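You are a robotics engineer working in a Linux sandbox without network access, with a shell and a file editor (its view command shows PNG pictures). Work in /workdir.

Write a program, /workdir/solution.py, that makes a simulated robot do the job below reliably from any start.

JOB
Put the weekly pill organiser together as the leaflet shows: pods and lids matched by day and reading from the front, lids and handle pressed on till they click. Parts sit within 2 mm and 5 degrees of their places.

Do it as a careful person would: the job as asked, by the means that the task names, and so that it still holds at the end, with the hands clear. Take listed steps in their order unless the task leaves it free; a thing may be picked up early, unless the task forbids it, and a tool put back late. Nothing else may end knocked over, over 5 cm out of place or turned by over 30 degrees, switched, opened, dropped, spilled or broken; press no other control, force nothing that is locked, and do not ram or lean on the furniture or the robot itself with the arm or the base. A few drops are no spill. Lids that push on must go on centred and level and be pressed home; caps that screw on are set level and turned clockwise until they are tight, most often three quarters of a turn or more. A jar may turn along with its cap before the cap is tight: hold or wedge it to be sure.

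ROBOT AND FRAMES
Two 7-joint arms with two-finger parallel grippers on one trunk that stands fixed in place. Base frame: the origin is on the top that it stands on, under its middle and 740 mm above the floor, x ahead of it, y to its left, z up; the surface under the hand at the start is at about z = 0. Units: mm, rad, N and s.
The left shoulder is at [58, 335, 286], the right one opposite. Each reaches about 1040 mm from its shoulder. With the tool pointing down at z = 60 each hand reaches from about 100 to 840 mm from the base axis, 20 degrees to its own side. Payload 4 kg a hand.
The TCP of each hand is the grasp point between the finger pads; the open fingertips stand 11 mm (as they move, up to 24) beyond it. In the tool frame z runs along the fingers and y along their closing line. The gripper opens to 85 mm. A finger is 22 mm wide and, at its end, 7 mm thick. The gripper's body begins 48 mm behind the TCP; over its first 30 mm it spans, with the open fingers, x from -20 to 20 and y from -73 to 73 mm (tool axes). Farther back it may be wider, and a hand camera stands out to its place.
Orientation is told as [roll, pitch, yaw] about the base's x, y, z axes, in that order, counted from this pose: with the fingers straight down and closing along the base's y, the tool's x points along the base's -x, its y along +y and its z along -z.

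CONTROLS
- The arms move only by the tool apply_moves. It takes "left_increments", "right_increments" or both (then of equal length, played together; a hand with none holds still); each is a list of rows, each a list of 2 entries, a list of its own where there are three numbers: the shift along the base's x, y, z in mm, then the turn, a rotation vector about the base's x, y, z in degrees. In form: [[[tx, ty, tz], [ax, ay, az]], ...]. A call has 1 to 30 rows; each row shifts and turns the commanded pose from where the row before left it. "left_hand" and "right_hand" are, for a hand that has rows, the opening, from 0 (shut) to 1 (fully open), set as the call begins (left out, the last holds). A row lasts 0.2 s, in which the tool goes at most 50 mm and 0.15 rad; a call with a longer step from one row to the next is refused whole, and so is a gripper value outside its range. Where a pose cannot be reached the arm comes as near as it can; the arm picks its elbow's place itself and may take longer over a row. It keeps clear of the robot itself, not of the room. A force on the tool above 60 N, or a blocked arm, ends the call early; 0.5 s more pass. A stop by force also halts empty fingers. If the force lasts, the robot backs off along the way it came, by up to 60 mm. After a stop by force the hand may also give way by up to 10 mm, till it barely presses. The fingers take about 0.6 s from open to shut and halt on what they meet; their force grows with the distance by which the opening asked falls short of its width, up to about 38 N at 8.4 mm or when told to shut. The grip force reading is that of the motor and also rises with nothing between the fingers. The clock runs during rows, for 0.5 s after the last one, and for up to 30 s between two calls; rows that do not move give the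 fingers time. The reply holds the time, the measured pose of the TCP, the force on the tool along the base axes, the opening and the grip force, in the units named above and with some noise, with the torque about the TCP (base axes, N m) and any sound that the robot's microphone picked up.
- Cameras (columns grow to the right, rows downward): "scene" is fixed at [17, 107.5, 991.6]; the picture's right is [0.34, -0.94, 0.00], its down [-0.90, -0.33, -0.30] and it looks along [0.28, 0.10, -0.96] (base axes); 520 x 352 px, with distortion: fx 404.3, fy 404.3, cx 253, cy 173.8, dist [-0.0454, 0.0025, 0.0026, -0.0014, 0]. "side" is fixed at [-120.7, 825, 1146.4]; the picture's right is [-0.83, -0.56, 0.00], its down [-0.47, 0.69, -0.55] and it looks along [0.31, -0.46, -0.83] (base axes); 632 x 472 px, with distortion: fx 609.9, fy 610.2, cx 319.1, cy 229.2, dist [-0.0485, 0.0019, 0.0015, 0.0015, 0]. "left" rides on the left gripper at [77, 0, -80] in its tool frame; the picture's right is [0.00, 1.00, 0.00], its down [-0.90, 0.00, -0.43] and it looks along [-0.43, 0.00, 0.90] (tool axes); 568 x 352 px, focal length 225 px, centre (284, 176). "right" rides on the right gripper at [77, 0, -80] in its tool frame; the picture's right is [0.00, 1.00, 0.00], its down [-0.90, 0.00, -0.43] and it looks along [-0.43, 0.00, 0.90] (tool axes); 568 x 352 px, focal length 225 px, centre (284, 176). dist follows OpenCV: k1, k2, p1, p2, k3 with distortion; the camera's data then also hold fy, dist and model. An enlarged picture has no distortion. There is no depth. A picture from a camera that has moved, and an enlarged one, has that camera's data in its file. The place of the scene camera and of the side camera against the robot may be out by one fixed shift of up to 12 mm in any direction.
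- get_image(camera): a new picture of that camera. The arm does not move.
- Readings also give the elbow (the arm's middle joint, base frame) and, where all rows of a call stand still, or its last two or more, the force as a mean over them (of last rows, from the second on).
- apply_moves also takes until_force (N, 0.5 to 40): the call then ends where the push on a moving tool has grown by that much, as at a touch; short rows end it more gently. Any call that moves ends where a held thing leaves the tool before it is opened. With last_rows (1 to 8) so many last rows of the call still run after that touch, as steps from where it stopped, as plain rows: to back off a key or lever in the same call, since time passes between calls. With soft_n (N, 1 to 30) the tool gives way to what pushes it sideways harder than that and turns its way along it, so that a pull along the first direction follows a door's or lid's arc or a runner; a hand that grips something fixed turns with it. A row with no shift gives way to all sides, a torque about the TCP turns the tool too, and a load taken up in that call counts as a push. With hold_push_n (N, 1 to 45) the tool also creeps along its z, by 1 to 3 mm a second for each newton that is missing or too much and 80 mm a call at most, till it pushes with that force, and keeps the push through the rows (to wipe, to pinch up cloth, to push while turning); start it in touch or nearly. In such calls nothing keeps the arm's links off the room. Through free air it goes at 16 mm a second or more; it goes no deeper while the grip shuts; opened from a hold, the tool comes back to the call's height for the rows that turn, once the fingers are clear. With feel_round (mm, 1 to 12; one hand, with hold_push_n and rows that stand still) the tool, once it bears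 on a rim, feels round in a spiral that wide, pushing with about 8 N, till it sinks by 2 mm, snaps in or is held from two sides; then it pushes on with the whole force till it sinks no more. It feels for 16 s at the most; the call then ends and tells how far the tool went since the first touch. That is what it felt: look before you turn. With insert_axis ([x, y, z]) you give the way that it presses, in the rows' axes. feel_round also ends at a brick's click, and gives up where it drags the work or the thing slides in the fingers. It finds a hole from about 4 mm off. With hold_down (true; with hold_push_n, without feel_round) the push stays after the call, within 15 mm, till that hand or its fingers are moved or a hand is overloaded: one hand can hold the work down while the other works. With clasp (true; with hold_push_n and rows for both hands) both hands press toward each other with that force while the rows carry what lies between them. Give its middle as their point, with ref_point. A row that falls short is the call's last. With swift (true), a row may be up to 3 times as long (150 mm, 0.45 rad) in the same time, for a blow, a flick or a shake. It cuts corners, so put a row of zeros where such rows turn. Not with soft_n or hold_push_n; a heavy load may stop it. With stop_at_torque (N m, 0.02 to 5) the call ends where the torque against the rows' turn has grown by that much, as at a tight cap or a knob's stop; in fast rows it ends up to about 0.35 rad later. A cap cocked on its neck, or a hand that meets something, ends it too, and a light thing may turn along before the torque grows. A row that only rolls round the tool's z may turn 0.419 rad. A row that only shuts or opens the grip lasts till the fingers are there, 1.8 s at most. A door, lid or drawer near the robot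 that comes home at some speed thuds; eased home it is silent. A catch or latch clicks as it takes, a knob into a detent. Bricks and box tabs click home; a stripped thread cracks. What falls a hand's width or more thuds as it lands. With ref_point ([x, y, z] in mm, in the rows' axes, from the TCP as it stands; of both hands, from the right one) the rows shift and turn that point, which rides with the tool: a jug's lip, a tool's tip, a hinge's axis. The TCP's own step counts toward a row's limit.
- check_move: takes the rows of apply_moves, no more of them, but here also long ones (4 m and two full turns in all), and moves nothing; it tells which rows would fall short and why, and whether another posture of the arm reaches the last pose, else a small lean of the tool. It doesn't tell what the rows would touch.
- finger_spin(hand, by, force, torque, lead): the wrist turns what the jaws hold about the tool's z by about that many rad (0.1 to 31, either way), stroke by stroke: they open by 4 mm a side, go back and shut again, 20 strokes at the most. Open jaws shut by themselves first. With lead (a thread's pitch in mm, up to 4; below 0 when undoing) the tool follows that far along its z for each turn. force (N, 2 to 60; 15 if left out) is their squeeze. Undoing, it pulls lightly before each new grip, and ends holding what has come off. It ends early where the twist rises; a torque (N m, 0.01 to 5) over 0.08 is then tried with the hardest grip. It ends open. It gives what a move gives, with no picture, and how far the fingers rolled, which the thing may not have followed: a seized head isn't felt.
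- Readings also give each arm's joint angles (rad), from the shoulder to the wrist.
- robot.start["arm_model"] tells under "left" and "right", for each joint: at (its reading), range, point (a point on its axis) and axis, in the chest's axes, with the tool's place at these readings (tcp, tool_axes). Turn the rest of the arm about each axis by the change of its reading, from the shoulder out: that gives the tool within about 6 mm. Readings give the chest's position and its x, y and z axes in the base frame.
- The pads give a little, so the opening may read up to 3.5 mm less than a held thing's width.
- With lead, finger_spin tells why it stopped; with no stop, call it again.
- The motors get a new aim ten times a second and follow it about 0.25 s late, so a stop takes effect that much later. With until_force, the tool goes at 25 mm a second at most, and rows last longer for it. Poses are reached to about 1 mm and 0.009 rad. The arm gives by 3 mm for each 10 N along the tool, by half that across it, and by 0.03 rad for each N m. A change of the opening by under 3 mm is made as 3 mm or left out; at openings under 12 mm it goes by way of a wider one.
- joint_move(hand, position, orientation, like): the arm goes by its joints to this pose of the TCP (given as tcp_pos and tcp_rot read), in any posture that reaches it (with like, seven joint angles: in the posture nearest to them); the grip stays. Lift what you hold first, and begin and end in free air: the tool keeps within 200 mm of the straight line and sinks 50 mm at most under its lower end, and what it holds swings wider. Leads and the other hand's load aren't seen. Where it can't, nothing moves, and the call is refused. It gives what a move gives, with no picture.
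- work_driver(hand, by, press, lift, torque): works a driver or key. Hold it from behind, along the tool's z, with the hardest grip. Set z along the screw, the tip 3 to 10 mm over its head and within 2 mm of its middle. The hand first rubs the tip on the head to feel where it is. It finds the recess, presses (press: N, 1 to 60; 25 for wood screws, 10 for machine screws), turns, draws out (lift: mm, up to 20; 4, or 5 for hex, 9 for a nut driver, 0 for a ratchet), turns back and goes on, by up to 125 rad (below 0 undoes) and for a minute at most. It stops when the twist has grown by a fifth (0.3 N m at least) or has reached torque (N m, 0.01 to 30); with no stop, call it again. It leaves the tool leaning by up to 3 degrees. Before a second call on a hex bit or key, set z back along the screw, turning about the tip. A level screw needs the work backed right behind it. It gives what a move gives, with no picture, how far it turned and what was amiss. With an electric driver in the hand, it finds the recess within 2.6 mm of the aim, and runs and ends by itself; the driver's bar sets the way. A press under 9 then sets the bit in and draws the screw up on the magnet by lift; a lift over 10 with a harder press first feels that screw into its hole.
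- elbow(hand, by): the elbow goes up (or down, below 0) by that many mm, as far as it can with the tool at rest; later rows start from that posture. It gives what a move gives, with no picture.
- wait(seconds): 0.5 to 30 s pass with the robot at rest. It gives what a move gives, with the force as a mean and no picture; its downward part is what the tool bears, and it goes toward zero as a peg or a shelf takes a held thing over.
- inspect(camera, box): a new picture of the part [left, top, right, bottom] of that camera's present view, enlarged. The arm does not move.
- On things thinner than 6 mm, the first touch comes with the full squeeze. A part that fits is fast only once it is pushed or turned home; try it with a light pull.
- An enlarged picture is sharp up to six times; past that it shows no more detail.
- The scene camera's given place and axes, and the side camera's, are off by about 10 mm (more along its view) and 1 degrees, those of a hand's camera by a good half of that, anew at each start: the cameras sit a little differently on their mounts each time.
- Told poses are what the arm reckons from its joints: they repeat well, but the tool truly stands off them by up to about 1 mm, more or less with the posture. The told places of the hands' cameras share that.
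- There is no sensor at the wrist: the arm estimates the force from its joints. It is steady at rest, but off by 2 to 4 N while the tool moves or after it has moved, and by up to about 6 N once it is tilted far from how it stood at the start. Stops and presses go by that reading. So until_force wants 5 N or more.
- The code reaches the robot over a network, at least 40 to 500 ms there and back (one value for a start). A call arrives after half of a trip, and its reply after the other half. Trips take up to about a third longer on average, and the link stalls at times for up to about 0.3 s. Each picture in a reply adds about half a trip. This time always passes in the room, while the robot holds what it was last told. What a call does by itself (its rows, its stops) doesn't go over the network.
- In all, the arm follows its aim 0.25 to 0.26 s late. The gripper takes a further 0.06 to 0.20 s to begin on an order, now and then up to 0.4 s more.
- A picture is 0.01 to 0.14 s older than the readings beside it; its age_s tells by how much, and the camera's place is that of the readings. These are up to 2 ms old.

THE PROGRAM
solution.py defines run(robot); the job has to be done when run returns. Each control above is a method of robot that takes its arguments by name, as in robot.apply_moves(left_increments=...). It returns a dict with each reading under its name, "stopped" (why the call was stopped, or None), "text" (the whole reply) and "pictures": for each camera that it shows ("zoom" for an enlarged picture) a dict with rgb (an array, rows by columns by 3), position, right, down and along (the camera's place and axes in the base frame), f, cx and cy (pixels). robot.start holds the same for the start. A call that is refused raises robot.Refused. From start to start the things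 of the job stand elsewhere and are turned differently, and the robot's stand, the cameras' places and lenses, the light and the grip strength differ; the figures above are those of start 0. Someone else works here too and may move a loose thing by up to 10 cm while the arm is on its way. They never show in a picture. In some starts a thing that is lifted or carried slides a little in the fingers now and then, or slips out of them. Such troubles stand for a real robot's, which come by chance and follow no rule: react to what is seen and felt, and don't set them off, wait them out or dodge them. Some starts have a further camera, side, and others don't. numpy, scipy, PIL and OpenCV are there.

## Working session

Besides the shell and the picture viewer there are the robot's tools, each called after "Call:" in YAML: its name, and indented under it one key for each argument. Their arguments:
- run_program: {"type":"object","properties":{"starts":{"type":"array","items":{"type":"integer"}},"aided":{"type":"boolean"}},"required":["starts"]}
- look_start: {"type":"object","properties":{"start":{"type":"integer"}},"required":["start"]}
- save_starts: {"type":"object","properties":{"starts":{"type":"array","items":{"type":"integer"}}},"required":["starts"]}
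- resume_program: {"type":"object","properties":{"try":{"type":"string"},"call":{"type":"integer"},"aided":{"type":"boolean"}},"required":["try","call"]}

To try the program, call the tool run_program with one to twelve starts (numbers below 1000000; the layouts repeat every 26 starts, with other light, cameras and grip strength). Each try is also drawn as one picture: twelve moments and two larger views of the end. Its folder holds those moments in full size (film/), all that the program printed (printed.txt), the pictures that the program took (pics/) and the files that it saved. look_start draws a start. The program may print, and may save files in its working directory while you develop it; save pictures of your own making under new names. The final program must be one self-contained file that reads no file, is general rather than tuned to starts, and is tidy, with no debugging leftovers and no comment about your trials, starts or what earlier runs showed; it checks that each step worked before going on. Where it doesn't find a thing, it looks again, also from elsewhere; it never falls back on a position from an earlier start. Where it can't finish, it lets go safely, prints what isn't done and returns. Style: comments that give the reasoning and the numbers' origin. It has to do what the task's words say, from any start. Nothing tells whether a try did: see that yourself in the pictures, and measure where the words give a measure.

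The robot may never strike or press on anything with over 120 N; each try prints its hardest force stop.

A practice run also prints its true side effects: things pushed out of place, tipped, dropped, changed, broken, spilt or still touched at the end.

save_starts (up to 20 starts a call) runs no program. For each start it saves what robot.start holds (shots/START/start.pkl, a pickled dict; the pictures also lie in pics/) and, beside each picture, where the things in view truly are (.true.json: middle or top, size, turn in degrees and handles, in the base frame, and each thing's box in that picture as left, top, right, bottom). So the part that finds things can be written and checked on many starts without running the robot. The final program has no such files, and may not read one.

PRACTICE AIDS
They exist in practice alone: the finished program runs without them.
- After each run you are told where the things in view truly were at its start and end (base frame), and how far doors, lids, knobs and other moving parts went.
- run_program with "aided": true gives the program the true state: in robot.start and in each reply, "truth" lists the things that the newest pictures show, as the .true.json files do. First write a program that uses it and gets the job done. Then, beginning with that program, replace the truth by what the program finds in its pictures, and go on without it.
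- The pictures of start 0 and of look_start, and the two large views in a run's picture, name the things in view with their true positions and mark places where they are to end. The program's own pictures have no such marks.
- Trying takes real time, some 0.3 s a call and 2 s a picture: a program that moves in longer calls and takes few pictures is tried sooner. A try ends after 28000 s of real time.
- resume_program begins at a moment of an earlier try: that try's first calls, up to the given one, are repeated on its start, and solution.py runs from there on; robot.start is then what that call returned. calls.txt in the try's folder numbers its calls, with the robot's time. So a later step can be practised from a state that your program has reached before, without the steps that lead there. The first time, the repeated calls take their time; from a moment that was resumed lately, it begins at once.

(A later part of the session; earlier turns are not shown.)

```bash
cd /workdir/dev; sed -n 340,620p src/30_vision.py; cat src/40_room.py
```

```text
            # A label is 32 x 12 mm, and makes one patch with its pod.
            if 14 < np.linalg.norm(np.ptp(patch, axis=0)) < (130 if cargo else 52):
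                spots.append((day, (patch.min(0) + patch.max(0)) / 2))
    pattern = grid([-12, 0, 12], [-2, 2], [0]).reshape(-1, 3)
    marks = [(day, label.mean(0) + pattern) for day, label in enumerate(LABELS)]
    marks += [(p.day, apply(p.local, 2 * p.middle + pattern * (1, 10, 1))) for p in cargo]
    steps = np.arange(-48, 49, 4) if cargo else [0]
    shifts = grid(steps, steps, [0]).reshape(-1, 1, 3)
    along = np.linspace(-140, 140, 15)
    body, around = (grid(along, ys, [17]).reshape(-1, 3) for ys in ([-8, 20, 33], [-52, 52]))
    masks = [dayness(2 * view.chroma, day) > 0.6 for day in range(7)]
    best, best_score = None, 0.45 * len(marks)
    for (i, a), (j, b) in itertools.combinations(spots, 2):
        if j - i < 2 or abs(np.linalg.norm(b - a) / (BAY_PITCH * (j - i)) - 1) > (0.25 if cargo else 0.1):
            continue
        pose = flat(*(a + b)[:2] / 2, 17, np.arctan2(*(b - a)[1::-1]))
        pose = pose @ frame(-(LABELS[i] + LABELS[j]).mean(0) / 2)
        scores = sum(sample(masks[day], view.project(apply(pose, points + shifts)), False).mean(1)
                     for day, points in marks)
        inside, outside = (np.median(sample(view.rgb, view.project(apply(pose, p))).min(-1))
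                           for p in (body, around))
        # Its likeness on the leaflet has white all round.
        if scores.max() > best_score and (cargo or inside > 1.3 * outside):
            best, best_score = pose @ frame(shifts[scores.argmax(), 0]), scores.max()
    return best


def find_caddy(caddy, views, things):
    """Places where the caddy may stand, as (agreement, pose)."""
    before, places = caddy.pose, []
    cargo = [t for t in things if t.carrier is caddy and t.day is not None]
    for view in views:
        if (guess := guess_caddy(view, cargo)) is not None:
            caddy.pose = guess
            fit(caddy, [view], things, reach=8)
            places.append((fit(caddy, [view], things), caddy.pose))
    caddy.pose = before
    return places


def calibrate(camera, views, caddy):
    """Finds the mounting error with which a camera's views agree on the caddy's pose.

    Returns how many of the views do.
    """
    edges, guesses, probe = [], [], Part("caddy")
    for view in (view for view in views if view.camera is camera):
        guess = guess_caddy(view)
        probe.pose = guess = caddy.pose if guess is None else guess
        if guess is not None and fit(probe, [view], [], (10, 10, 8, 0.02, 0.02, 0.1), 5) > 0.72:
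            edges.append(Edges(probe, view, [], 1))
            guesses.append(guess)
    if not edges:
        return 0
    mount = (lambda error: setattr(camera, "error", error)), (6, 6, 8, 0.01, 0.01, 0.01)

    def misfit(moved_at):
        """Solves for a caddy that someone has moved before that view, if it isn't the first."""
        camera.error, unknowns = np.eye(4), [mount]
        for i, e in enumerate(edges):
            if i in (0, moved_at):
                placed = Part("caddy")
                placed.pose = guesses[i]
                unknowns.append(movable(placed, (50, 50, 0, 0, 0, 0.5)))
            e.part = placed
        for slack in (20, 5, 1):
            solve(edges, unknowns, slack)
        return sum(np.log1p(e.misses() ** 2).mean() for e in edges) + 0.5 * (moved_at > 0)

    misfit(min(range(len(edges)), key=misfit))
    edges = [e for e in edges if np.mean(np.abs(e.misses()) < 2.5) > 0.8]
    tints = []
    for e in edges:
        caddy.pose, caddy.in_doubt = e.part.pose, False
        ends = apply(caddy.pose, grid([-138, 138], [-26, -20, -14, 26], [17]).reshape(-1, 3))
        tints += list(sample(e.view.tinted, e.view.project(ends[e.view.sees(ends)]), False))
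    if tints:
        camera.white = complex(np.median(np.real(tints)), np.median(np.imag(tints)))
    return len(edges)


def guess_handle(views, up=Z, lift=0):
    """A handle, with that axis up and so far off the table, where its grey bar shows best."""
    probe, step = Part("handle"), 4
    rest = probe.grounded(frame(rotation=levelling(up)) @ frame(-probe.middle))
    probe.pose = rest = shifted(rest, lift * Z)
    height = apply(rest, probe.boxes[0])[:, 2].max() - 2
    plane = grid(np.arange(-100, 760, step), np.arange(-800, 800, step), [height])[:, :, 0]
    points = plane.reshape(-1, 3)
    grey, looks = np.zeros(len(points)), np.full(len(points), 0.3)
    for view in views:
        seen = view.sees(points)
        colours = sample(view.chroma, view.project(points), False)
        grey += seen * np.clip(1.3 - np.abs(colours - HANDLE_GREY) / 0.025, 0, 1)
        looks += seen
    grey = (grey / looks).reshape(plane.shape[:2])
    window = grid(*[np.arange(-43, 44) * step] * 2, [height])[:, :, 0]
    peaks = []
    for yaw in np.arange(0, 180 if up[2] else 360, 2) * DEG:
        out = probe.distance(apply(flat(0, 0, 0, -yaw), window))
        bar, flank = out < -1, (out > 6) & (out < 20)
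        match = cv2.filter2D(grey, -1, bar / bar.sum() - flank / flank.sum())
        peaks.append((-match.max(), flat(*points[match.argmax(), :2], 0, yaw) @ rest))
    probe.pose = cheapest(peaks)[0][1]
    return probe


def find_handle(handle, views, things):
    """Places of the handle, as (agreement, pose). Once it has been seen, it may have fallen."""
    probe = guess_handle(views)
    standing = fit(probe, views, things, reach=6), probe.pose
    if handle.local is None or standing[0] > 0.8:
        return [standing]
    # It may rest on the table, on the caddy or on the lids.
    probes = [guess_handle(views, up, lift) for up in (Z, Y, -Z) for lift in (0, 17, 38)]
    return [standing] + [(fit_fallen(probe, views, things, 6), probe.pose) for probe in probes]


def guess_from(blob, view, part):
    """The upright pose in which the part's outline is most like a patch's, with the misfit."""
    angles = np.arange(24) * 15 * DEG
    ways = np.array([np.cos(angles), np.sin(angles)])
    extent = (blob @ ways).max(0) + 0.3
    points = np.concatenate([corners(block) for block in part.boxes])
    spot = view.on_plane(ways @ extent / 12, part.middle[2])
    poses = [flat(*spot[:2], 0, yaw) for yaw in np.arange(18) * 10 * DEG]
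    off = (view.project([apply(pose, points) for pose in poses]) @ ways).max(1) - extent
    misfit = np.abs(off).mean(1) / view.scale_at(spot)
    return misfit.min(), poses[misfit.argmin()]


def find_coloured(part, views, things):
    """Places where a pod or lid of this colour may lie, as (agreement, pose), best first."""
    guesses = [(*guess_from(blob, view, part), view)
               for view in views for blob in view.blobs(part.day) if len(blob) >= 60]
    probe, found = Part(part.kind, part.day), []
    for misfit, pose, view in cheapest(guesses):
        near = [score for score, other in found if gap(pose, other)[0] < 15]
        if misfit < 4.5 and len(near) < 2 and max(near, default=0) < 0.7:
            probe.pose = pose
            vacant = all(thing.distance(probe.centre) > 0 for thing in things)
            if vacant and fit(probe, [view], things, reach=5) > 0.5:
                showing = [v for v in views if v is view or v.sees(probe.centre[None])[0]]
                found.append((fit(probe, showing, things, reach=3), probe.pose))
            else:
                found.append((0.0, pose))
    return sorted(found, key=lambda place: -place[0])


# ------------------------------------------------- print, and parts that fell

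def patch_of(part, view, things, xs, ys, zs):
    """The picture of a patch on the part, or None if something hides it."""
    points = apply(part.pose, grid(xs, ys, zs).reshape(len(xs), -1, 3))
    if not view.sees(points[::4, ::4].reshape(-1, 3), [t for t in things if t is not part]).all():
        return None
    pixels = view.project(points)
    own = dayness(2 * sample(view.chroma, pixels, False), part.day) > 0.5
    return sample(view.rgb, pixels) if own.mean() > 0.25 else None  # print covers up to 0.7


def front_vote(part, view, things):
    """Reads the print: +1 if the part's front is where its pose says, -1 if it is
    at the other end, 0 if the picture doesn't tell."""
    if part.kind == "pod":  # the day stands on the upper half of the front wall alone
        toward = unit(apply(inverse(part.pose), view.eye))
        wall = patch_of(part, view, things, np.arange(-12, 12, 0.25), [25 * np.sign(toward[1])],
                        np.arange(15, 23, 0.25))
        if wall is None or abs(toward[1]) < 0.3:
            return 0
        strokes = (cv2.GaussianBlur(wall, (0, 0), 4, sigmaY=2)
                   - cv2.GaussianBlur(wall, (0, 0), 4, sigmaY=8))
        contrast = np.abs(strokes).max(-1).mean() / wall.max(-1).mean()
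        return int(np.sign(toward[1])) * (int(contrast < 0.03) - int(contrast > 0.07))
    top = patch_of(part, view, things, np.arange(-11, 11, 0.25), np.linspace(-19, 19, 152), [13])
    if top is None:
        return 0
    # The front half's English has 1.8 to 5 times the share of upright strokes that the back
    # half's Chinese has, however the light falls.
    across, along = (np.square(slope).reshape(len(top), 2, -1).sum((0, 2)) + 1
                     for slope in np.gradient(cv2.GaussianBlur(top, (0, 0), 1.5), axis=(0, 1)))
    front, back = across / along
    return int(front > 1.3 * back) - int(back > 1.3 * front)


PLAIN = 0.03  # a bare face shows up to 0.02 of detail, a mouth or print 0.05 or more


def detail_on_top(part, views, things):
    """How much detail shows where the pose has the mouth or print; PLAIN if it is hidden."""
    half = part.bounds[1] - (1.5 if part.kind == "pod" else 5)  # with a pod's rim, without a plug's
    points = apply(part.pose, grid(*(np.arange(-h, h, 0.5) for h in half[:2]), part.bounds[1:, 2]))
    points, details = points[:, :, 0], []
    for view in views:
        seen = view.sees(points.reshape(-1, 3), [t for t in things if t is not part])
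        seen = ndimage.binary_erosion(seen.reshape(points.shape[:2]), iterations=8, border_value=1)
        if seen.mean() > 0.25 and unit(view.eye - points.mean((0, 1))) @ part.pose[:3, 2] > 0.25:
            top = sample(view.rgb, view.project(points))
            fine = cv2.GaussianBlur(top, (0, 0), 1.5) - cv2.GaussianBlur(top, (0, 0), 6)
            details.append(np.abs(fine[seen]).max(1).mean() / (top[seen].max(1).mean() + 20))
    return np.median(details) if details else PLAIN


def stray_colour(part, view, things, pixels):
    """Follows the pixels' rays to the table.

    Gives their ends, the share of the way that is free of known things, how much they have
    the part's colour, and whether its twin or label would give them that colour anyway.
    """
    ends = view.on_plane(pixels, 0)
    free, expected = view.sees(ends).astype(float), np.zeros(len(ends), bool)
    for thing in things:
        free = np.minimum(free, first_hit(thing.pose, thing.boxes, view.eye, ends))
        alike = [LABELS[part.day]] if thing.kind == "caddy" else thing.boxes * (thing.day == part.day)
        expected |= np.isfinite(first_hit(thing.pose, alike, view.eye, ends, 1))
    return ends, free, likeness(part, sample(view.chroma, pixels, False)), expected


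def stray_share(part, views, things, points):
    """How much of the part's colour, unaccounted for, two pictures show round each point."""
    shares = []
    for view in views:
        pixels = np.argwhere(likeness(part, view.chroma) > 0.3)[:, ::-1]
        _, free, own, expected = stray_colour(part, view, things, pixels)
        image = np.zeros(view.rgb.shape[:2])
        image[pixels[:, 1], pixels[:, 0]] = own * (free > 0) * np.where(expected, 0.15, 1)
        image = cv2.GaussianBlur(image, (0, 0), 9 * view.focal / view.eye[2])
        pixels = view.project(points)
        shares.append(sample(image, pixels, False) * view.frames(pixels))
    return np.sort(shares, 0)[:-1].sum(0)


def find_fallen(part, centre, views, things):
    """The pose of a pod or lid that lies anyhow near the centre, as (agreement, pose).

    A random search covers its colour in all the pictures; then its edges are fitted.
    """
    disc = grid(*[np.arange(-44, 45, 2.2)] * 2).reshape(-1, 2)
    disc = disc[np.hypot(*disc.T) < 44]
    rays = [(np.tile(view.eye, (len(disc), 1)),
             *stray_colour(part, view, things, view.project(centre) + disc * view.scale_at(centre)))
            for view in views]
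    eyes, ends, free, own, expected = map(np.concatenate, zip(*rays))
    gain = np.minimum(2 * own - 1, ~expected) / len(views)
    near = [thing for thing in things if thing.distance(centre) < 50]
    hull, rng = skin(part.boxes, 12), np.random.default_rng(0)

    def rated(position, rotation):
        pose = frame(position - rotation @ part.middle, rotation)
        points = apply(pose, hull)
        apart = min([points[:, 2].min()] + [thing.distance(points).min() for thing in near])
        covered = first_hit(pose, part.boxes, eyes, ends) < free
        return 5 * abs(apart) - gain[covered].sum(), position, rotation  # it rests on something

    tries = [rated(centre, turn(yaw * Z) @ levelling(up))
             for up in (Z, -Z, X, Y) for yaw in np.arange(6) * 30 * DEG]
    for count, size in ((24, 6), (10, 3), (5, 1.5), (3, 0.7)):
        tries = cheapest(tries)[:count]
        for i in list(range(count)) * (1200 // count):
            step = rng.normal(size=6) * size * (rng.random(6) < 0.5)
            _, position, rotation = tries[i]
            tries[i] = cheapest([tries[i], rated(position + step[:3], turn(step[3:] / 20) @ rotation)])[0]
    _, position, rotation = cheapest(tries)[0]
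    # Rolled over, it has nearly or just the same outline; only its top has any detail.
    probe, places = Part(part.kind, part.day), []
    axis = frame(part.boxes[0].mean(0))
    for roll in np.arange(0, 360, 90 if part.kind == "pod" else 180) * DEG:
        probe.pose = (frame(position - rotation @ part.middle, rotation)
                      @ axis @ frame(rotation=turn(roll * Y)) @ inverse(axis))
        agreement = fit_fallen(probe, views, things, 4)
        detail = np.log2(detail_on_top(probe, views, things) / PLAIN)
        places.append((agreement + 0.1 * np.clip(detail, -2, 1), probe.pose))
    return max(places, key=lambda place: place[0])

# ---------------------------------------------------------------- free space

@lru_cache
def hand_points(opening):
    """Points on the hand in the tool's frame, and the gap that each is to keep."""
    boxes = finger_boxes(opening)
    fingers = np.r_[skin(boxes[:4], 7.5), skin(boxes[4:6], 14)]
    wrist = skin([WRIST], 24)
    wrist[:, :2] = 46 * unit(wrist[:, :2])
    bulk = np.r_[skin([boxes[6], HAND_CAMERA], 19), wrist]
    return np.r_[fingers, bulk], np.r_[np.full(len(fingers), 1.5), np.full(len(bulk), 5)]


def trunk_distance(points):
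    """Distance from the robot's fixed parts, of which the columns and the foot are round."""
    gaps = [box_distance(block, points) for block in TRUNK]
    for i, block in enumerate(TRUNK[:3]):
        radius = np.linalg.norm((points - block.mean(0))[..., :2], axis=-1)
        gaps[i] = np.maximum(gaps[i], radius - np.ptp(block[:, 0]) / 2)
    return np.min(gaps, 0)


class Room:
    """Whatever else stands on the table, as a map of heights.

    A column of space counts as taken up to where the table has been seen through it.
    """

    CELL = 10

    def __init__(self):
        # The leaflet, the tallest thing on the table, ends below the top layer.
        self.cells = grid(np.arange(-250, 900, self.CELL), np.arange(-950, 950, self.CELL),
                          np.arange(5, 280, self.CELL)).astype(np.float32)
        self.taken = np.ones(self.cells.shape[:3], bool)
        self.fields = None

    def keep(self, which):
        self.taken[self.taken] = which
        self.taken = np.logical_and.accumulate(self.taken, 2)
        self.fields = None

    def carve(self, view, doubt=0):
        """Frees what a picture sees through; its aim may be off by `doubt` pixels."""
        mask = view.table_mask()
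        if doubt:
            mask = ndimage.binary_erosion(mask, iterations=doubt)
        pixels = view.project(self.cells[self.taken])
        self.keep(~(view.frames(pixels) & sample(mask, pixels, False)))

    def explain(self, distance, rim=14):
        """Frees the cells that a known thing accounts for, with its blurred or shaded rim."""
        self.keep(distance(self.cells[self.taken]) > rim)

    def distances(self):
        """Each cell's distance from what is taken, and from the table's edge."""
        def depth(inside):
            edt = ndimage.distance_transform_edt
            return (edt(inside) - edt(~inside) - 0.5) * self.CELL

        labels, _ = ndimage.label(self.taken, np.ones((3, 3, 3)))
        specks = (np.bincount(labels.ravel()) <= 5)[labels]
        table = np.zeros(labels.shape[:2], np.uint8)
        seen = np.argwhere(~self.taken[..., 0])[:, ::-1].astype(np.int32)
        cv2.fillConvexPoly(table, cv2.convexHull(seen), 1)
        return depth(~self.taken | specks), depth(table > 0)

    def distance(self, points):
        """Distance from what is taken; a wall may stand wherever the table ends."""
        self.fields = self.fields or self.distances()
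        index = ((points - self.cells[0, 0, 0]) / self.CELL).T
        thing, wall = (ndimage.map_coordinates(field, index[:field.ndim], order=1, mode="nearest")
                       for field in self.fields)
        above = points[:, 2] - self.cells[0, 0, -1, 2]
        return np.minimum(np.maximum(thing, above), wall - 15)
```

```bash
cd /workdir/dev; cat src/50_arm.py src/60_bench.py
```

```text
# ---------------------------------------------------------------------- arms

DOWN = np.diag([-1.0, 1.0, -1.0])  # the tool's axes at roll = pitch = yaw = 0
ROW_SHIFT, ROW_TURN, MAX_ROWS = 45, 0.14, 30  # just inside the limits of apply_moves
STILL = [[0.0, 0.0, 0.0], [0.0, 0.0, 0.0]]
# Shoulder to wrist: the elbow folds to 243 mm and stretches to 735 mm.
REACH = (255, 712)
MAX_TWIST = 168 * DEG  # the last joint ends at 175 degrees


def upright(x, y, z, yaw):
    """The tool pointing down."""
    return frame((x, y, z), turn(yaw * Z) @ DOWN)


def lean_and_yaw(pose):
    """Splits the tool's orientation into a yaw and the lean that follows it."""
    axis = np.cross(-Z, pose[:3, 2])
    lean = unit(axis) * np.arctan2(np.linalg.norm(axis), -pose[2, 2])
    return lean, yaw_of(turn(-lean) @ pose[:3, :3] @ DOWN)


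def rows_along(poses, step=ROW_SHIFT, angle=ROW_TURN):
    """The rows that lead from the first pose through the others."""
    rows = []
    for a, b in zip(poses, poses[1:]):
        shift, spin = b[:3, 3] - a[:3, 3], rotvec_of(b[:3, :3] @ a[:3, :3].T)
        n = int(np.ceil(max(np.linalg.norm(shift) / step, np.linalg.norm(spin) / angle) - 1e-4))
        rows += [[(shift / n).tolist(), (spin / n / DEG).tolist()] for _ in range(n)]
    return rows


class Arm:
    """One arm: its readings, its commanded pose and its reach."""

    def __init__(self, robot, readings, name):
        self.robot, self.readings, self.name = robot, readings, name
        model = robot.start["arm_model"][name]
        chest = frame(readings["chest position"], np.array(readings["chest axes"]).T)
        joints = apply(chest, model["point"])
        self.shoulder = np.r_[joints[0, :2], joints[1, 2]]
        self.side = np.sign(self.shoulder[1])
        self.upper = np.linalg.norm(joints[3] - joints[1])
        self.fore = np.linalg.norm(joints[5] - joints[3])
        self.hand = np.linalg.norm(apply(chest, model["tcp"]) - joints[5])
        upright_third = turn(-model["at"][1] * np.array(model["axis"][1])) @ model["axis"][2]
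        self.third_axis = float(np.sign(upright_third @ model["axis"][0]))
        self.last_axis = np.sign(np.dot(model["axis"][6], model["tool_axes"][2]))
        self.aim = self.pose  # rows add to the commanded pose, not to the measured one
        self.camera = Camera()
        self.first_view = View(robot.start["pictures"][name], self.camera, self)
        self.load = None  # the part in the fingers
        self.span = 0.0  # the opening with which they took it
        self.snaps = 0  # how many the microphone has picked up

    @property
    def pose(self):
        angles = self.readings[self.name + "_tcp_rot"]
        return frame(self.readings[self.name + "_tcp_pos"],
                     Rotation.from_euler("xyz", angles).as_matrix() @ DOWN)

    @property
    def opening(self):
        return self.readings[self.name + "_width"]

    def wrist(self, pose):
        """The wrist's centre, counted from the shoulder."""
        return pose[:3, 3] - self.hand * pose[:3, 2] - self.shoulder

    def elbow(self, pose):
        """The elbow at its highest, counted from the shoulder."""
        wrist = self.wrist(pose)
        span = np.clip(np.linalg.norm(wrist), *REACH)
        ahead = unit(wrist)
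        along = (self.upper ** 2 - self.fore ** 2 + span ** 2) / (2 * span)
        return along * ahead + np.sqrt(self.upper ** 2 - along ** 2) * unit(Z - ahead[2] * ahead)

    def twist(self, pose):
        """The last joint's angle with the elbow up; 0 with the camera outward."""
        forearm = pose[:3, :3].T @ (self.wrist(pose) - self.elbow(pose))
        return np.arctan2(forearm[1], forearm[0])

    def reaches(self, pose):
        return (REACH[0] <= np.linalg.norm(self.wrist(pose)) <= REACH[1]
                and abs(self.twist(pose)) <= MAX_TWIST)

    def drawn_in(self, pose):
        """The pose, shifted level toward or away from the shoulder till it is in reach."""
        wrist = self.wrist(pose)
        radius = np.hypot(*wrist[:2])
        limits = np.sqrt(np.maximum(np.square(REACH) - wrist[2] ** 2, 120 ** 2)) + (0.1, -0.1)
        return shifted(pose, unit(wrist * (1, 1, 0)) * (np.clip(radius, *limits) - radius))

    def sweep(self, start, goal):
        """Poses from start to goal that stay in reach and never overwind the wrist."""
        (lean0, yaw0), (lean1, yaw1) = lean_and_yaw(start), lean_and_yaw(goal)
        bearing0, bearing1 = (np.arctan2(*self.wrist(p)[1::-1]) for p in (start, goal))
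        # With the elbow swung aside the twist can pass half a turn; the joint tells which way.
        joint = -self.last_axis * self.readings[self.name + "_joint angles"][6]
        twist0 = joint + wrap(self.twist(start) - joint)
        rough = self.twist(goal) - twist0 + bearing1 - bearing0
        spin = rough + wrap(yaw1 - yaw0 - rough)
        shift = goal[:3, 3] - start[:3, 3]
        n = int(max(np.linalg.norm(shift) / ROW_SHIFT,
                    np.hypot(spin, np.linalg.norm(lean1 - lean0)) / ROW_TURN) * 1.15) + 1
        poses = []
        for s in np.arange(1, n) / n:
            lean = turn(lean0 + s * (lean1 - lean0))
            pose = self.drawn_in(frame(start[:3, 3] + s * shift, lean @ DOWN))
            detour = np.arctan2(*self.wrist(pose)[1::-1]) - bearing0 - s * (bearing1 - bearing0)
            poses.append(pose @ flat(0, 0, 0, -(yaw0 + s * spin + detour)))
        return poses + [goal]

    def allows(self, poses):
        """Asks the robot whether it can follow the poses, clear of itself."""
        if len(poses) > MAX_ROWS:
            poses = [poses[i] for i in np.linspace(0, len(poses) - 3, MAX_ROWS - 2, dtype=int)
                     ] + poses[-2:]
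        rows = rows_along([self.aim] + poses, 1000, np.pi) or [STILL]
        try:
            reply = self.robot.check_move(**{self.name + "_increments": rows})
        except self.robot.Refused:
            return False
        return "would fall short" not in reply["text"]

    def play(self, rows, **options):
        """Runs rows, keeps track of the commanded pose and returns the last reply."""
        for first in range(0, len(rows), MAX_ROWS):
            batch = rows[first:first + MAX_ROWS]
            reply = self.robot.apply_moves(**{self.name + "_increments": batch}, **options)
            self.readings.update(reply)
            self.snaps += len(re.findall(r"heard:.*(?:snap|click)", reply["text"]))
            for shift, spin in batch:
                self.aim = frame(self.aim[:3, 3] + shift,
                                 turn(np.array(spin) * DEG) @ self.aim[:3, :3])
            cut = reply["stopped"] or "out of reach" in reply["text"]
            if "on the row's line" in reply["text"]:
                way = unit(np.array(batch[0][0]))
                self.aim = shifted(self.aim, way * (way @ (self.pose - self.aim)[:3, 3]))
            elif cut or "hold_push_n" in options:
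                self.aim = self.pose
            if self.load and ("left the tool" in reply["text"] or self.opening < self.span - 5):
                part, self.load = self.load, None
                part.lose()
                raise Trouble(f"the {part.name} slipped out of the fingers")
            if cut:
                break
        return reply

    def follow(self, *legs, step=ROW_SHIFT):
        """Moves through free air along lists of poses; a rest after each keeps the corner."""
        rows, end = [], self.aim
        for leg in legs:
            moves, end = rows_along([end] + leg, step), leg[-1]
            rows += moves + [STILL] * bool(moves)
        reply = self.play(rows or [STILL])
        distance, angle = gap(self.pose, end)
        if distance > 1.2 or angle > 0.012:  # more than the arm's own scatter
            self.aim = self.pose
        if reply["stopped"]:
            raise Trouble(reply["stopped"])
        if distance > 6 or angle > 3 * DEG:
            raise FellShort(f"the {self.name} hand fell {distance:.0f} mm short")

    def back_off(self, by, step=ROW_SHIFT):
        """Moves off the work. A press leaves the commanded pose up to 20 mm under the true one."""
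        goal = shifted(self.aim, by)
        reply = self.play(rows_along([self.aim, goal], step) + [STILL])
        if reply["stopped"]:
            raise Trouble(reply["stopped"])
        if gap(self.pose, goal)[0] > 1.2:
            self.aim = self.pose
            self.play(rows_along([self.aim, goal]) + [STILL])

    def lower(self, goal):
        """Goes slowly down to a pose or onto something; returns the height left over."""
        for _ in range(4):  # the estimated force can jump in free air, so a touch is tried twice
            before = self.pose[2, 3]
            reply = self.play(rows_along([self.aim, goal], 3) or [STILL], until_force=7)
            left = self.pose[2, 3] - goal[2, 3]
            if not reply["stopped"] or left < 1.5 or before - self.pose[2, 3] < 1.5:
                break
        return left

    def press(self, force, **options):
        """Pushes straight down; 1.6 s lets the force build up."""
        self.play([STILL] * 8, hold_push_n=force, insert_axis=[0, 0, -1], **options)

    def set_opening(self, width):
        self.play([STILL], **{self.name + "_hand": float(np.clip(width / 85, 0, 1))})

    def keep_elbow_up(self):
        """The elbow drifts aside over many moves, and the reach with it."""
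        sag = self.shoulder[2] + self.elbow(self.pose)[2] - self.readings[self.name + "_elbow"][2]
        if sag > 35:
            with suppress(self.robot.Refused):
                self.readings.update(self.robot.elbow(hand=self.name, by=float(sag)))
                self.aim = self.pose

    def unwind(self):
        """With the upper arm upright, joints 1 and 3 share an axis and can trade their angles."""
        joints = self.readings[self.name + "_joint angles"]
        if abs(joints[2]) > 0.4:
            like = [joints[0] + self.third_axis * joints[2], 0, 0, joints[3], 0, *joints[5:]]
            with suppress(self.robot.Refused):
                self.readings.update(self.robot.joint_move(
                    hand=self.name, position=self.readings[self.name + "_tcp_pos"],
                    orientation=self.readings[self.name + "_tcp_rot"], like=like))
                self.aim = self.pose

    def view_from(self, pose):
        return self.first_view.moved(pose, self.opening)

    def look(self, at=None):
        """Takes a picture, enlarged round the points if some are given."""
        if at is None:
            return View(self.robot.get_image(camera=self.name)["pictures"][self.name],
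                        self.camera, self)
        view = self.view_from(self.pose)
        pixels = view.project(at)
        size = view.size * np.clip(((np.ptp(pixels, axis=0) + 16) / view.size).max(), 1 / 5, 1)
        low = np.clip((pixels.min(0) + pixels.max(0) - size) / 2, 0, view.size - size)
        reply = self.robot.inspect(camera=self.name, box=np.r_[low, low + size].astype(int).tolist())
        return View(reply["pictures"]["zoom"], self.camera, self)


# ------------------------------------------------------------ getting about

HIGH = 330  # the height at which a hand clears everything on the table
TRAVEL_GAP = 8  # kept on top of the hand's own margins while it moves sideways


class Bench:
    """What is known about the table, and moves that keep clear of it."""

    def __init__(self, robot):
        self.robot = robot
        readings = dict(robot.start)
        self.arms = [Arm(robot, readings, name) for name in ("left", "right")]
        self.active = None  # the arm for which the other has made way
        self.caddy = Part("caddy")
        self.parts = [Part(kind, day) for kind in ("pod", "lid") for day in range(7)]
        self.parts.append(Part("handle"))
        self.room = Room()

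    def things(self, but=None):
        """The parts whose place is known."""
        return [p for p in [self.caddy] + self.parts if not p.in_doubt and p is not but]

    def free_around(self, points, but=None):
        """Each point's distance from the nearest obstacle."""
        gaps = np.minimum(self.room.distance(points), trunk_distance(points) - 3)
        low = points[:, 2] < 120
        for thing in self.things(but):
            if but is None or thing.carrier is not but:
                extra = 3 if thing.kind == "handle" else 0  # the lightest touch tips it over
                gaps[low] = np.minimum(gaps[low], thing.distance(points[low]) - extra)
        return gaps

    def clearance(self, poses, opening, load=None, but=None):
        """The least gap that the hand and its load have to spare at these poses."""
        points, margins = hand_points(round(opening))
        if load:
            carried = apply(load.local, skin(load.boxes, 9))
            points, margins = np.r_[points, carried], np.r_[margins, np.zeros(len(carried))]
        cloud = np.concatenate([apply(pose, points) for pose in poses])
        gaps = np.minimum(self.free_around(cloud, load or but), cloud[:, 2] + 1)
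        return (gaps - np.tile(margins, len(poses))).min()

    def route(self, arm, goal, then=()):
        """The legs up, across and down to a goal from which the arm can go on, or None.

        The lowest way is taken, so that a part that slips doesn't fall far.
        """
        def spare(poses):
            return self.clearance(poses, arm.opening, arm.load)

        def climb(pose, height, slant):
            way = pose[:3, 2] / pose[2, 2] if slant else Z
            rise = max(height - pose[2, 3], 0)
            top = arm.drawn_in(shifted(pose, Z * rise + (way - Z) * min(rise, 110)))
            return [shifted(pose, s * (top - pose)[:3, 3])
                    for s in np.linspace(0, 1, int(rise / 20) + 2)]

        ends = arm.aim, goal
        floors = [min(0, spare([end])) - 1 for end in ends]
        need = min(TRAVEL_GAP, spare(climb(arm.aim, HIGH, False)[-1:]) - 1)
        leaning = min(-end[2, 2] for end in ends) < np.cos(5 * DEG)
        height, ceiling = min(end[2, 3] for end in ends), HIGH + 90
        while height <= ceiling:
            step = 15 if height < 150 else 30
            for slant in (False, True)[:1 + leaning]:
                up, down = (climb(end, height, slant) for end in ends)
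                if not arm.reaches(down[-1]) or spare(up) < floors[0] or spare(down) < floors[1]:
                    continue
                across = arm.sweep(up[-1], down[-1])
                halves = [shifted(a, (b - a)[:3, 3] / 2) for a, b in zip(up[-1:] + across, across)]
                if spare(across + halves + up[-1:]) >= need:
                    if arm.allows([up[-1], *across, goal, *then]):
                        return up[-1:], across, [goal]
                    step = 70
            height += step
        return None

    def go_to(self, arm, goal):
        """Takes a hand to a pose; tells whether it got there."""
        for _ in range(2):  # on a long way the elbow may end up elsewhere than in the check
            if not (legs := self.route(arm, goal)):
                break
            try:
                arm.follow(*legs)
            except FellShort:
                legs = None
            arm.keep_elbow_up()
            if legs:
                return True
        return False

    def go_to_first(self, arm, poses):
        """Goes to the first of the poses that can be reached; tells whether there was one."""
        clear = (pose for pose in poses if arm.reaches(pose)
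                 and self.clearance([pose], arm.opening, arm.load) >= TRAVEL_GAP)
        return any(self.go_to(arm, pose) for pose in itertools.islice(clear, 30))

    def travel(self, arm, goal):
        if not self.go_to(arm, goal):
            raise Trouble(f"the {arm.name} hand has no clear way")

    def station(self, arm, x, y):
        """Takes a hand high above the table, as near to a spot as it can get."""
        spots = grid(np.arange(-100, 600, 50), np.arange(-800, 801, 50), [HIGH]).reshape(-1, 3)
        spots = spots[np.argsort(np.hypot(spots[:, 0] - x, spots[:, 1] - y))]
        inward = arm.shoulder - spots
        return self.go_to_first(arm, (upright(*spot, np.arctan2(way[1], way[0]))
                                      for spot, way in zip(spots, inward) if np.hypot(*way[:2]) > 230))

    def park(self, arm):
        """Swings a hand outward, to 310 mm from its shoulder, where the upper arm is upright."""
        bearings = arm.side * np.arange(80, -60, -10) * DEG
        if self.go_to_first(arm, (flat(*arm.shoulder[:2], 0, bearing) @ upright(310, 0, HIGH, np.pi)
                                  for bearing in bearings)):
            arm.unwind()
        else:
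            self.station(arm, 100, arm.side * 700)

    def engage(self, arm):
        """Moves the other arm out of the way."""
        if self.active is not arm:
            self.arms.sort(key=lambda other: other is not arm)
            self.park(self.arms[1])
            self.active = arm

    def face(self, arm, points, height, wanted=lambda view: True, but=None):
        """Takes the camera to a place that shows the points; tells whether there is one."""
        self.engage(arm)
        middle, here, options = points.mean(0), arm.aim, []
        for yaw, dx, dy, z in itertools.product(
                np.arange(12) * 30 * DEG, (50, -10, -80, -170), (0, 70, -70, 140, -140, 230, -230),
                (height, min(height + 90, HIGH))):
            pose = upright(*middle[:2], z, yaw) @ frame((-dx, -dy, 0))
            distance, angle = gap(here, pose)
            cost = (np.hypot(dx - 30, dy) + 1.5 * z + 0.3 * distance + 40 * angle
                    + 15 * abs(arm.twist(pose)))
            options.append((cost, pose))
        views = (arm.view_from(pose) for _, pose in sorted(options, key=lambda option: option[0])
                 if arm.reaches(pose))
        return self.go_to_first(arm, (
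            view.fingers[0] for view in views
            if wanted(view) and view.frames(view.project(points), 15).all()
            and view.sees(points, self.things(but)).all()))
```

```bash
cd /workdir/dev; cat src/65_plan.py
```

```text
# ------------------------------------------------------------- choosing grips

FINGER_ROOM = 10  # the fingers open this much wider than the part, or half that in a tight spot
# tool: its pose in the part's frame. up: the part's axis that is up when it is put down.
Grip = namedtuple("Grip", "tool width cost up room", defaults=[FINGER_ROOM])
Plan = namedtuple("Plan", "part arm grip spot")  # spot: a pose on the table, or None for the seat

PADS = 18 * Z  # where the pads bear on a part, in the tool's frame
APPROACH = 40  # the last picture is taken this far above a grip or a seat
# How far the pads reach down a part: those on a pod must end above the caddy, those on
# a lid above the pod, and the handle's bar goes well inside them.
BITE = {"caddy": 12, "pod": 12, "lid": 6.7, "handle": 16}


def grips_of(part, up):
    """Yields the ways to take a part between two opposite faces, with that axis of it up.

    Costs are in degrees of lean.
    """
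    longest = nearest_axis(np.ptp(part.bounds, axis=0))
    pad = grid(np.linspace(-11, 11, 23), [0], np.linspace(-36, 0, 37)).reshape(-1, 3)
    for closing, lean in itertools.product((X, Y, Z, -X, -Y, -Z),
                                           (0, 12, -12, 24, -24, 35, -35, 45, -45)):
        if closing @ up:
            continue
        side = np.cross(closing, up)
        rotation = turn(lean * DEG * closing) @ np.c_[-side, closing, -up]
        # Leaning 45 degrees one way and then the other, the hand rolls a part a quarter over.
        next_up = np.sign(lean) * side
        rolls = abs(lean) == 45 and (next_up[2] == 1 or up[2] == -1 and closing @ longest != 0)
        for block in part.boxes[1:] if rolls and part.kind == "handle" else part.boxes[:1]:
            size, middle = np.ptp(block, axis=0), block.mean(0)
            width, height = size @ np.abs(closing), size @ np.abs(up)
            if width + FINGER_ROOM > 85 or part.kind == "lid" and closing[2]:  # not on its plug
                continue
            face = (pad + Z * tip_reach(width)) @ rotation.T
            if rolls:  # the pads end just above the table, before and after
                shift = sum(way * (2 - size @ np.abs(way) / 2 - (face @ way).min())
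                            for way in (up, next_up))
                # With its camera underneath, the hand needs a lot of bare table to put it down.
                yield Grip(frame(middle + shift, rotation), width,
                           100 * (rotation[:, 0] @ next_up < 0), next_up)
                continue
            shift = up * (height / 2 - BITE[part.kind] - (face @ up).min())
            bearing = face[np.abs((face + shift) @ up) < height / 2].mean(0)
            for offset in (0, 60, -60, 120, -120) if part.kind == "caddy" else (0,):
                yield Grip(frame(middle + shift + side * (offset - bearing @ side), rotation),
                           width, abs(lean) + abs(offset) / 10 + 500 * (up[2] < 1), up)


def way_in(tool):
    """The direction nearest to straight up in which the pads slide off a part."""
    return unit(Z - tool[2, 1] * tool[:3, 1])


class Planner:
    """Chooses the arm and grip for a part, and a stop on the table if no one grip will do."""

    def __init__(self, bench, part):
        self.bench, self.part = bench, part
        self.seat = bench.caddy.pose @ part.seat
        self.gaps, self.verdicts = {}, {}

    def cost(self, arm, grip, place):
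        """How awkward a grip is with the part at a place; inf if it is ruled out."""
        tool = place @ grip.tool
        poses = [shifted(tool, way_in(tool) * rise) for rise in (0, 15, APPROACH)]
        if not (arm.reaches(tool) and arm.reaches(poses[-1])):
            return np.inf
        if (key := (tool.tobytes(), grip.room)) not in self.gaps:
            self.gaps[key] = self.bench.clearance(poses, grip.width + grip.room, but=self.part)
        if (spare := self.gaps[key]) < -1:
            return np.inf
        span = np.linalg.norm(arm.wrist(tool))
        return (3 * max(0, 5 - spare) + 40 * max(0, -spare) + 0.3 * max(0, REACH[0] + 15 - span)
                + 0.25 * arm.twist(tool) ** 4 + 30 * abs(tool[2, 1]))

    def confirmed(self, arm, grip, place):
        """Whether the robot itself finds the grip possible, with the other arm aside."""
        goal = place @ grip.tool
        key = arm.name, goal.tobytes()
        if key not in self.verdicts:
            self.bench.engage(arm)
            legs = self.bench.route(arm, shifted(goal, way_in(goal) * APPROACH), [goal])
            self.verdicts[key] = bool(legs)
        return self.verdicts[key]

    def spots(self, away_from):
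        """Some free spots on the table, roomy and near the part's way."""
        points = grid(np.arange(60, 600, 15), np.arange(-660, 661, 15), [12]).reshape(-1, 3)
        room = self.bench.free_around(points, self.part)
        if away_from is not None:
            room[np.linalg.norm(points - away_from, axis=1) < 130] = 0
        detour = sum(np.linalg.norm(points - p[:3, 3], axis=1) for p in (self.part.pose, self.seat))
        spans = [np.linalg.norm((points - arm.shoulder)[:, :2], axis=1) for arm in self.bench.arms]
        shared = (np.min(spans, 0) > REACH[0]) & (np.max(spans, 0) < REACH[1] - 20)
        ample = 70 if self.part.up[2] == 1 else 170  # for fingers, or for a hand that leans
        score = np.where(room > 42, 8 * np.minimum(room, ample) - detour + 400 * shared, -np.inf)
        for _ in range(8):
            if score.max() > -np.inf:
                spot = points[score.argmax()]
                score[np.linalg.norm(points - spot, axis=1) < 50] = -np.inf
                yield spot

    def room_at(self, place):
        """The gap round the part at a place, wherever it isn't already."""
        points = apply(place, skin(self.part.boxes, 9))
        return self.bench.free_around(points, self.part)[self.part.distance(points) > 1].min(initial=99)

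    def cost_of_taking(self, arm, grip, pose):
        return self.cost(arm, grip, pose) + 3 * (arm is not self.bench.active)

    @cached_property
    def takes(self):
        """The best ways to pick the part up, as (cost, arm, grip)."""
        part = self.part
        if (arm := part.carrier) in self.bench.arms:
            return [(0, arm, Grip(inverse(part.local), arm.opening, 0, part.up))]
        grips = [grip for up in (X, Y, Z, -X, -Y, -Z) if part.pose[2, :3] @ up > 0.45
                 for grip in grips_of(part, up)]
        if not part.lies_flat:  # the pads may meet it a little askew: they square it as they shut
            cants = [frame(PADS, turn(angle * DEG * X)) @ frame(-PADS) for angle in (12, -12)]
            grips += [grip._replace(tool=grip.tool @ cant, cost=grip.cost + 50)
                      for grip in grips for cant in cants]
        else:
            grips += [grip._replace(room=FINGER_ROOM / 2, cost=grip.cost + 50) for grip in grips]
        options = [(self.cost_of_taking(arm, grip, part.pose) + grip.cost / 2, arm, grip)
                   for arm in self.bench.arms for grip in grips]
        possible = (take for take in cheapest(options) if self.confirmed(*take[1:], part.pose))
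        return list(itertools.islice(possible, 2 if part.stands else 5))

    def to_table(self, onward=None, away_from=None):
        """A plan that leaves the part on a free spot, where an onward arm and grip can take it.

        One that won't be upright yet goes where it can be rolled on.
        """
        options = []
        for rank, spot in enumerate(self.spots(away_from)):
            here = []
            for (cost, arm, grip), yaw in itertools.product(self.takes, np.arange(12) * 30 * DEG):
                place = self.part.grounded(flat(*spot, yaw) @ frame(rotation=levelling(grip.up)))
                if onward and self.cost(*onward, place) > 15 or self.room_at(place) < 12:
                    continue
                cost += 5 * rank + self.cost(arm, grip, place)
                ways = [onward or (arm, grip)]
                if grip.up[2] < 1 and cost < np.inf:
                    ways = [(other, roll) for roll in grips_of(self.part, grip.up)
                            if not roll.up @ grip.up for other in self.bench.arms]
                here += [(cost + self.cost(*way, place) + way[1].cost, arm, grip, way, place)
                         for way in ways]
            options += cheapest(here)[:3]
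        for _, arm, grip, way, place in cheapest(options):
            if self.confirmed(arm, grip, place) and self.confirmed(*way, place):
                return Plan(self.part, arm, grip, place)
        return None

    @cached_property
    def puts(self):
        """The ways to hold the part at its seat, as (cost, arm, grip)."""
        # Between their neighbours, pods and lids can only be held by their ends.
        return cheapest((self.cost(arm, grip, self.seat) + grip.cost, arm, grip)
                        for arm in self.bench.arms for grip in grips_of(self.part, Z)
                        if abs(grip.tool[1, 1]) > 0.9)

    def seat_is_open(self):
        return any(self.confirmed(arm, grip, self.seat) for _, arm, grip in self.puts)

    def to_seat(self):
        """A plan that takes the part to its seat, or to a stop on the way there."""
        poses, stop_cost = [self.part.pose], 30
        if self.part.kind == "handle":  # it fits either way round, and easily topples at a stop
            poses, stop_cost = poses + [poses[0] @ HALF_TURN], 100
        options = [(put + self.cost_of_taking(arm, grip, pose), arm, grip, pose)
                   for put, arm, grip in self.puts for pose in poses]
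        options += [(put + stop_cost, arm, grip, None) for put, arm, grip in self.puts]
        for _, arm, grip, pose in cheapest(options):
            if not self.confirmed(arm, grip, self.seat):
                continue
            if pose is None and (plan := self.to_table((arm, grip))):
                return plan
            if pose is not None and self.confirmed(arm, grip, pose):
                self.part.pose = pose
                return Plan(self.part, arm, grip, None)
        return None

    def to_clear(self, place):
        """A plan that puts aside the loose part nearest to a place, out of the fingers' way."""
        hull = apply(place, skin(self.part.boxes, 9))
        loose = [p for p in self.bench.parts if p is not self.part and p.carrier is None]
        for distance, other in cheapest((p.distance(hull).min(), p) for p in loose):
            if distance < 60 and (plan := Planner(self.bench, other).to_table(None, place[:3, 3])):
                return plan
        return None

    def to_slide(self, room_with):
        """A plan that slides the caddy to where room_with(its pose) is largest."""
        start, options = self.part.pose, []
        for bearing in np.arange(24) * 15 * DEG:
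            for distance in (14, 28, 42):  # under 5 cm, it is still in its place
                place = shifted(start, distance * turn(bearing * Z)[:, 0])
                if self.room_at(place) < 5:
                    break
                options.append((room_with(start) - room_with(place), place))
        for (loss, place), (_, arm, grip) in itertools.product(cheapest(options), self.takes):
            if loss < -5 and self.cost(arm, grip, place) < np.inf and self.confirmed(arm, grip, place):
                return Plan(self.part, arm, grip, place)
        return None
```

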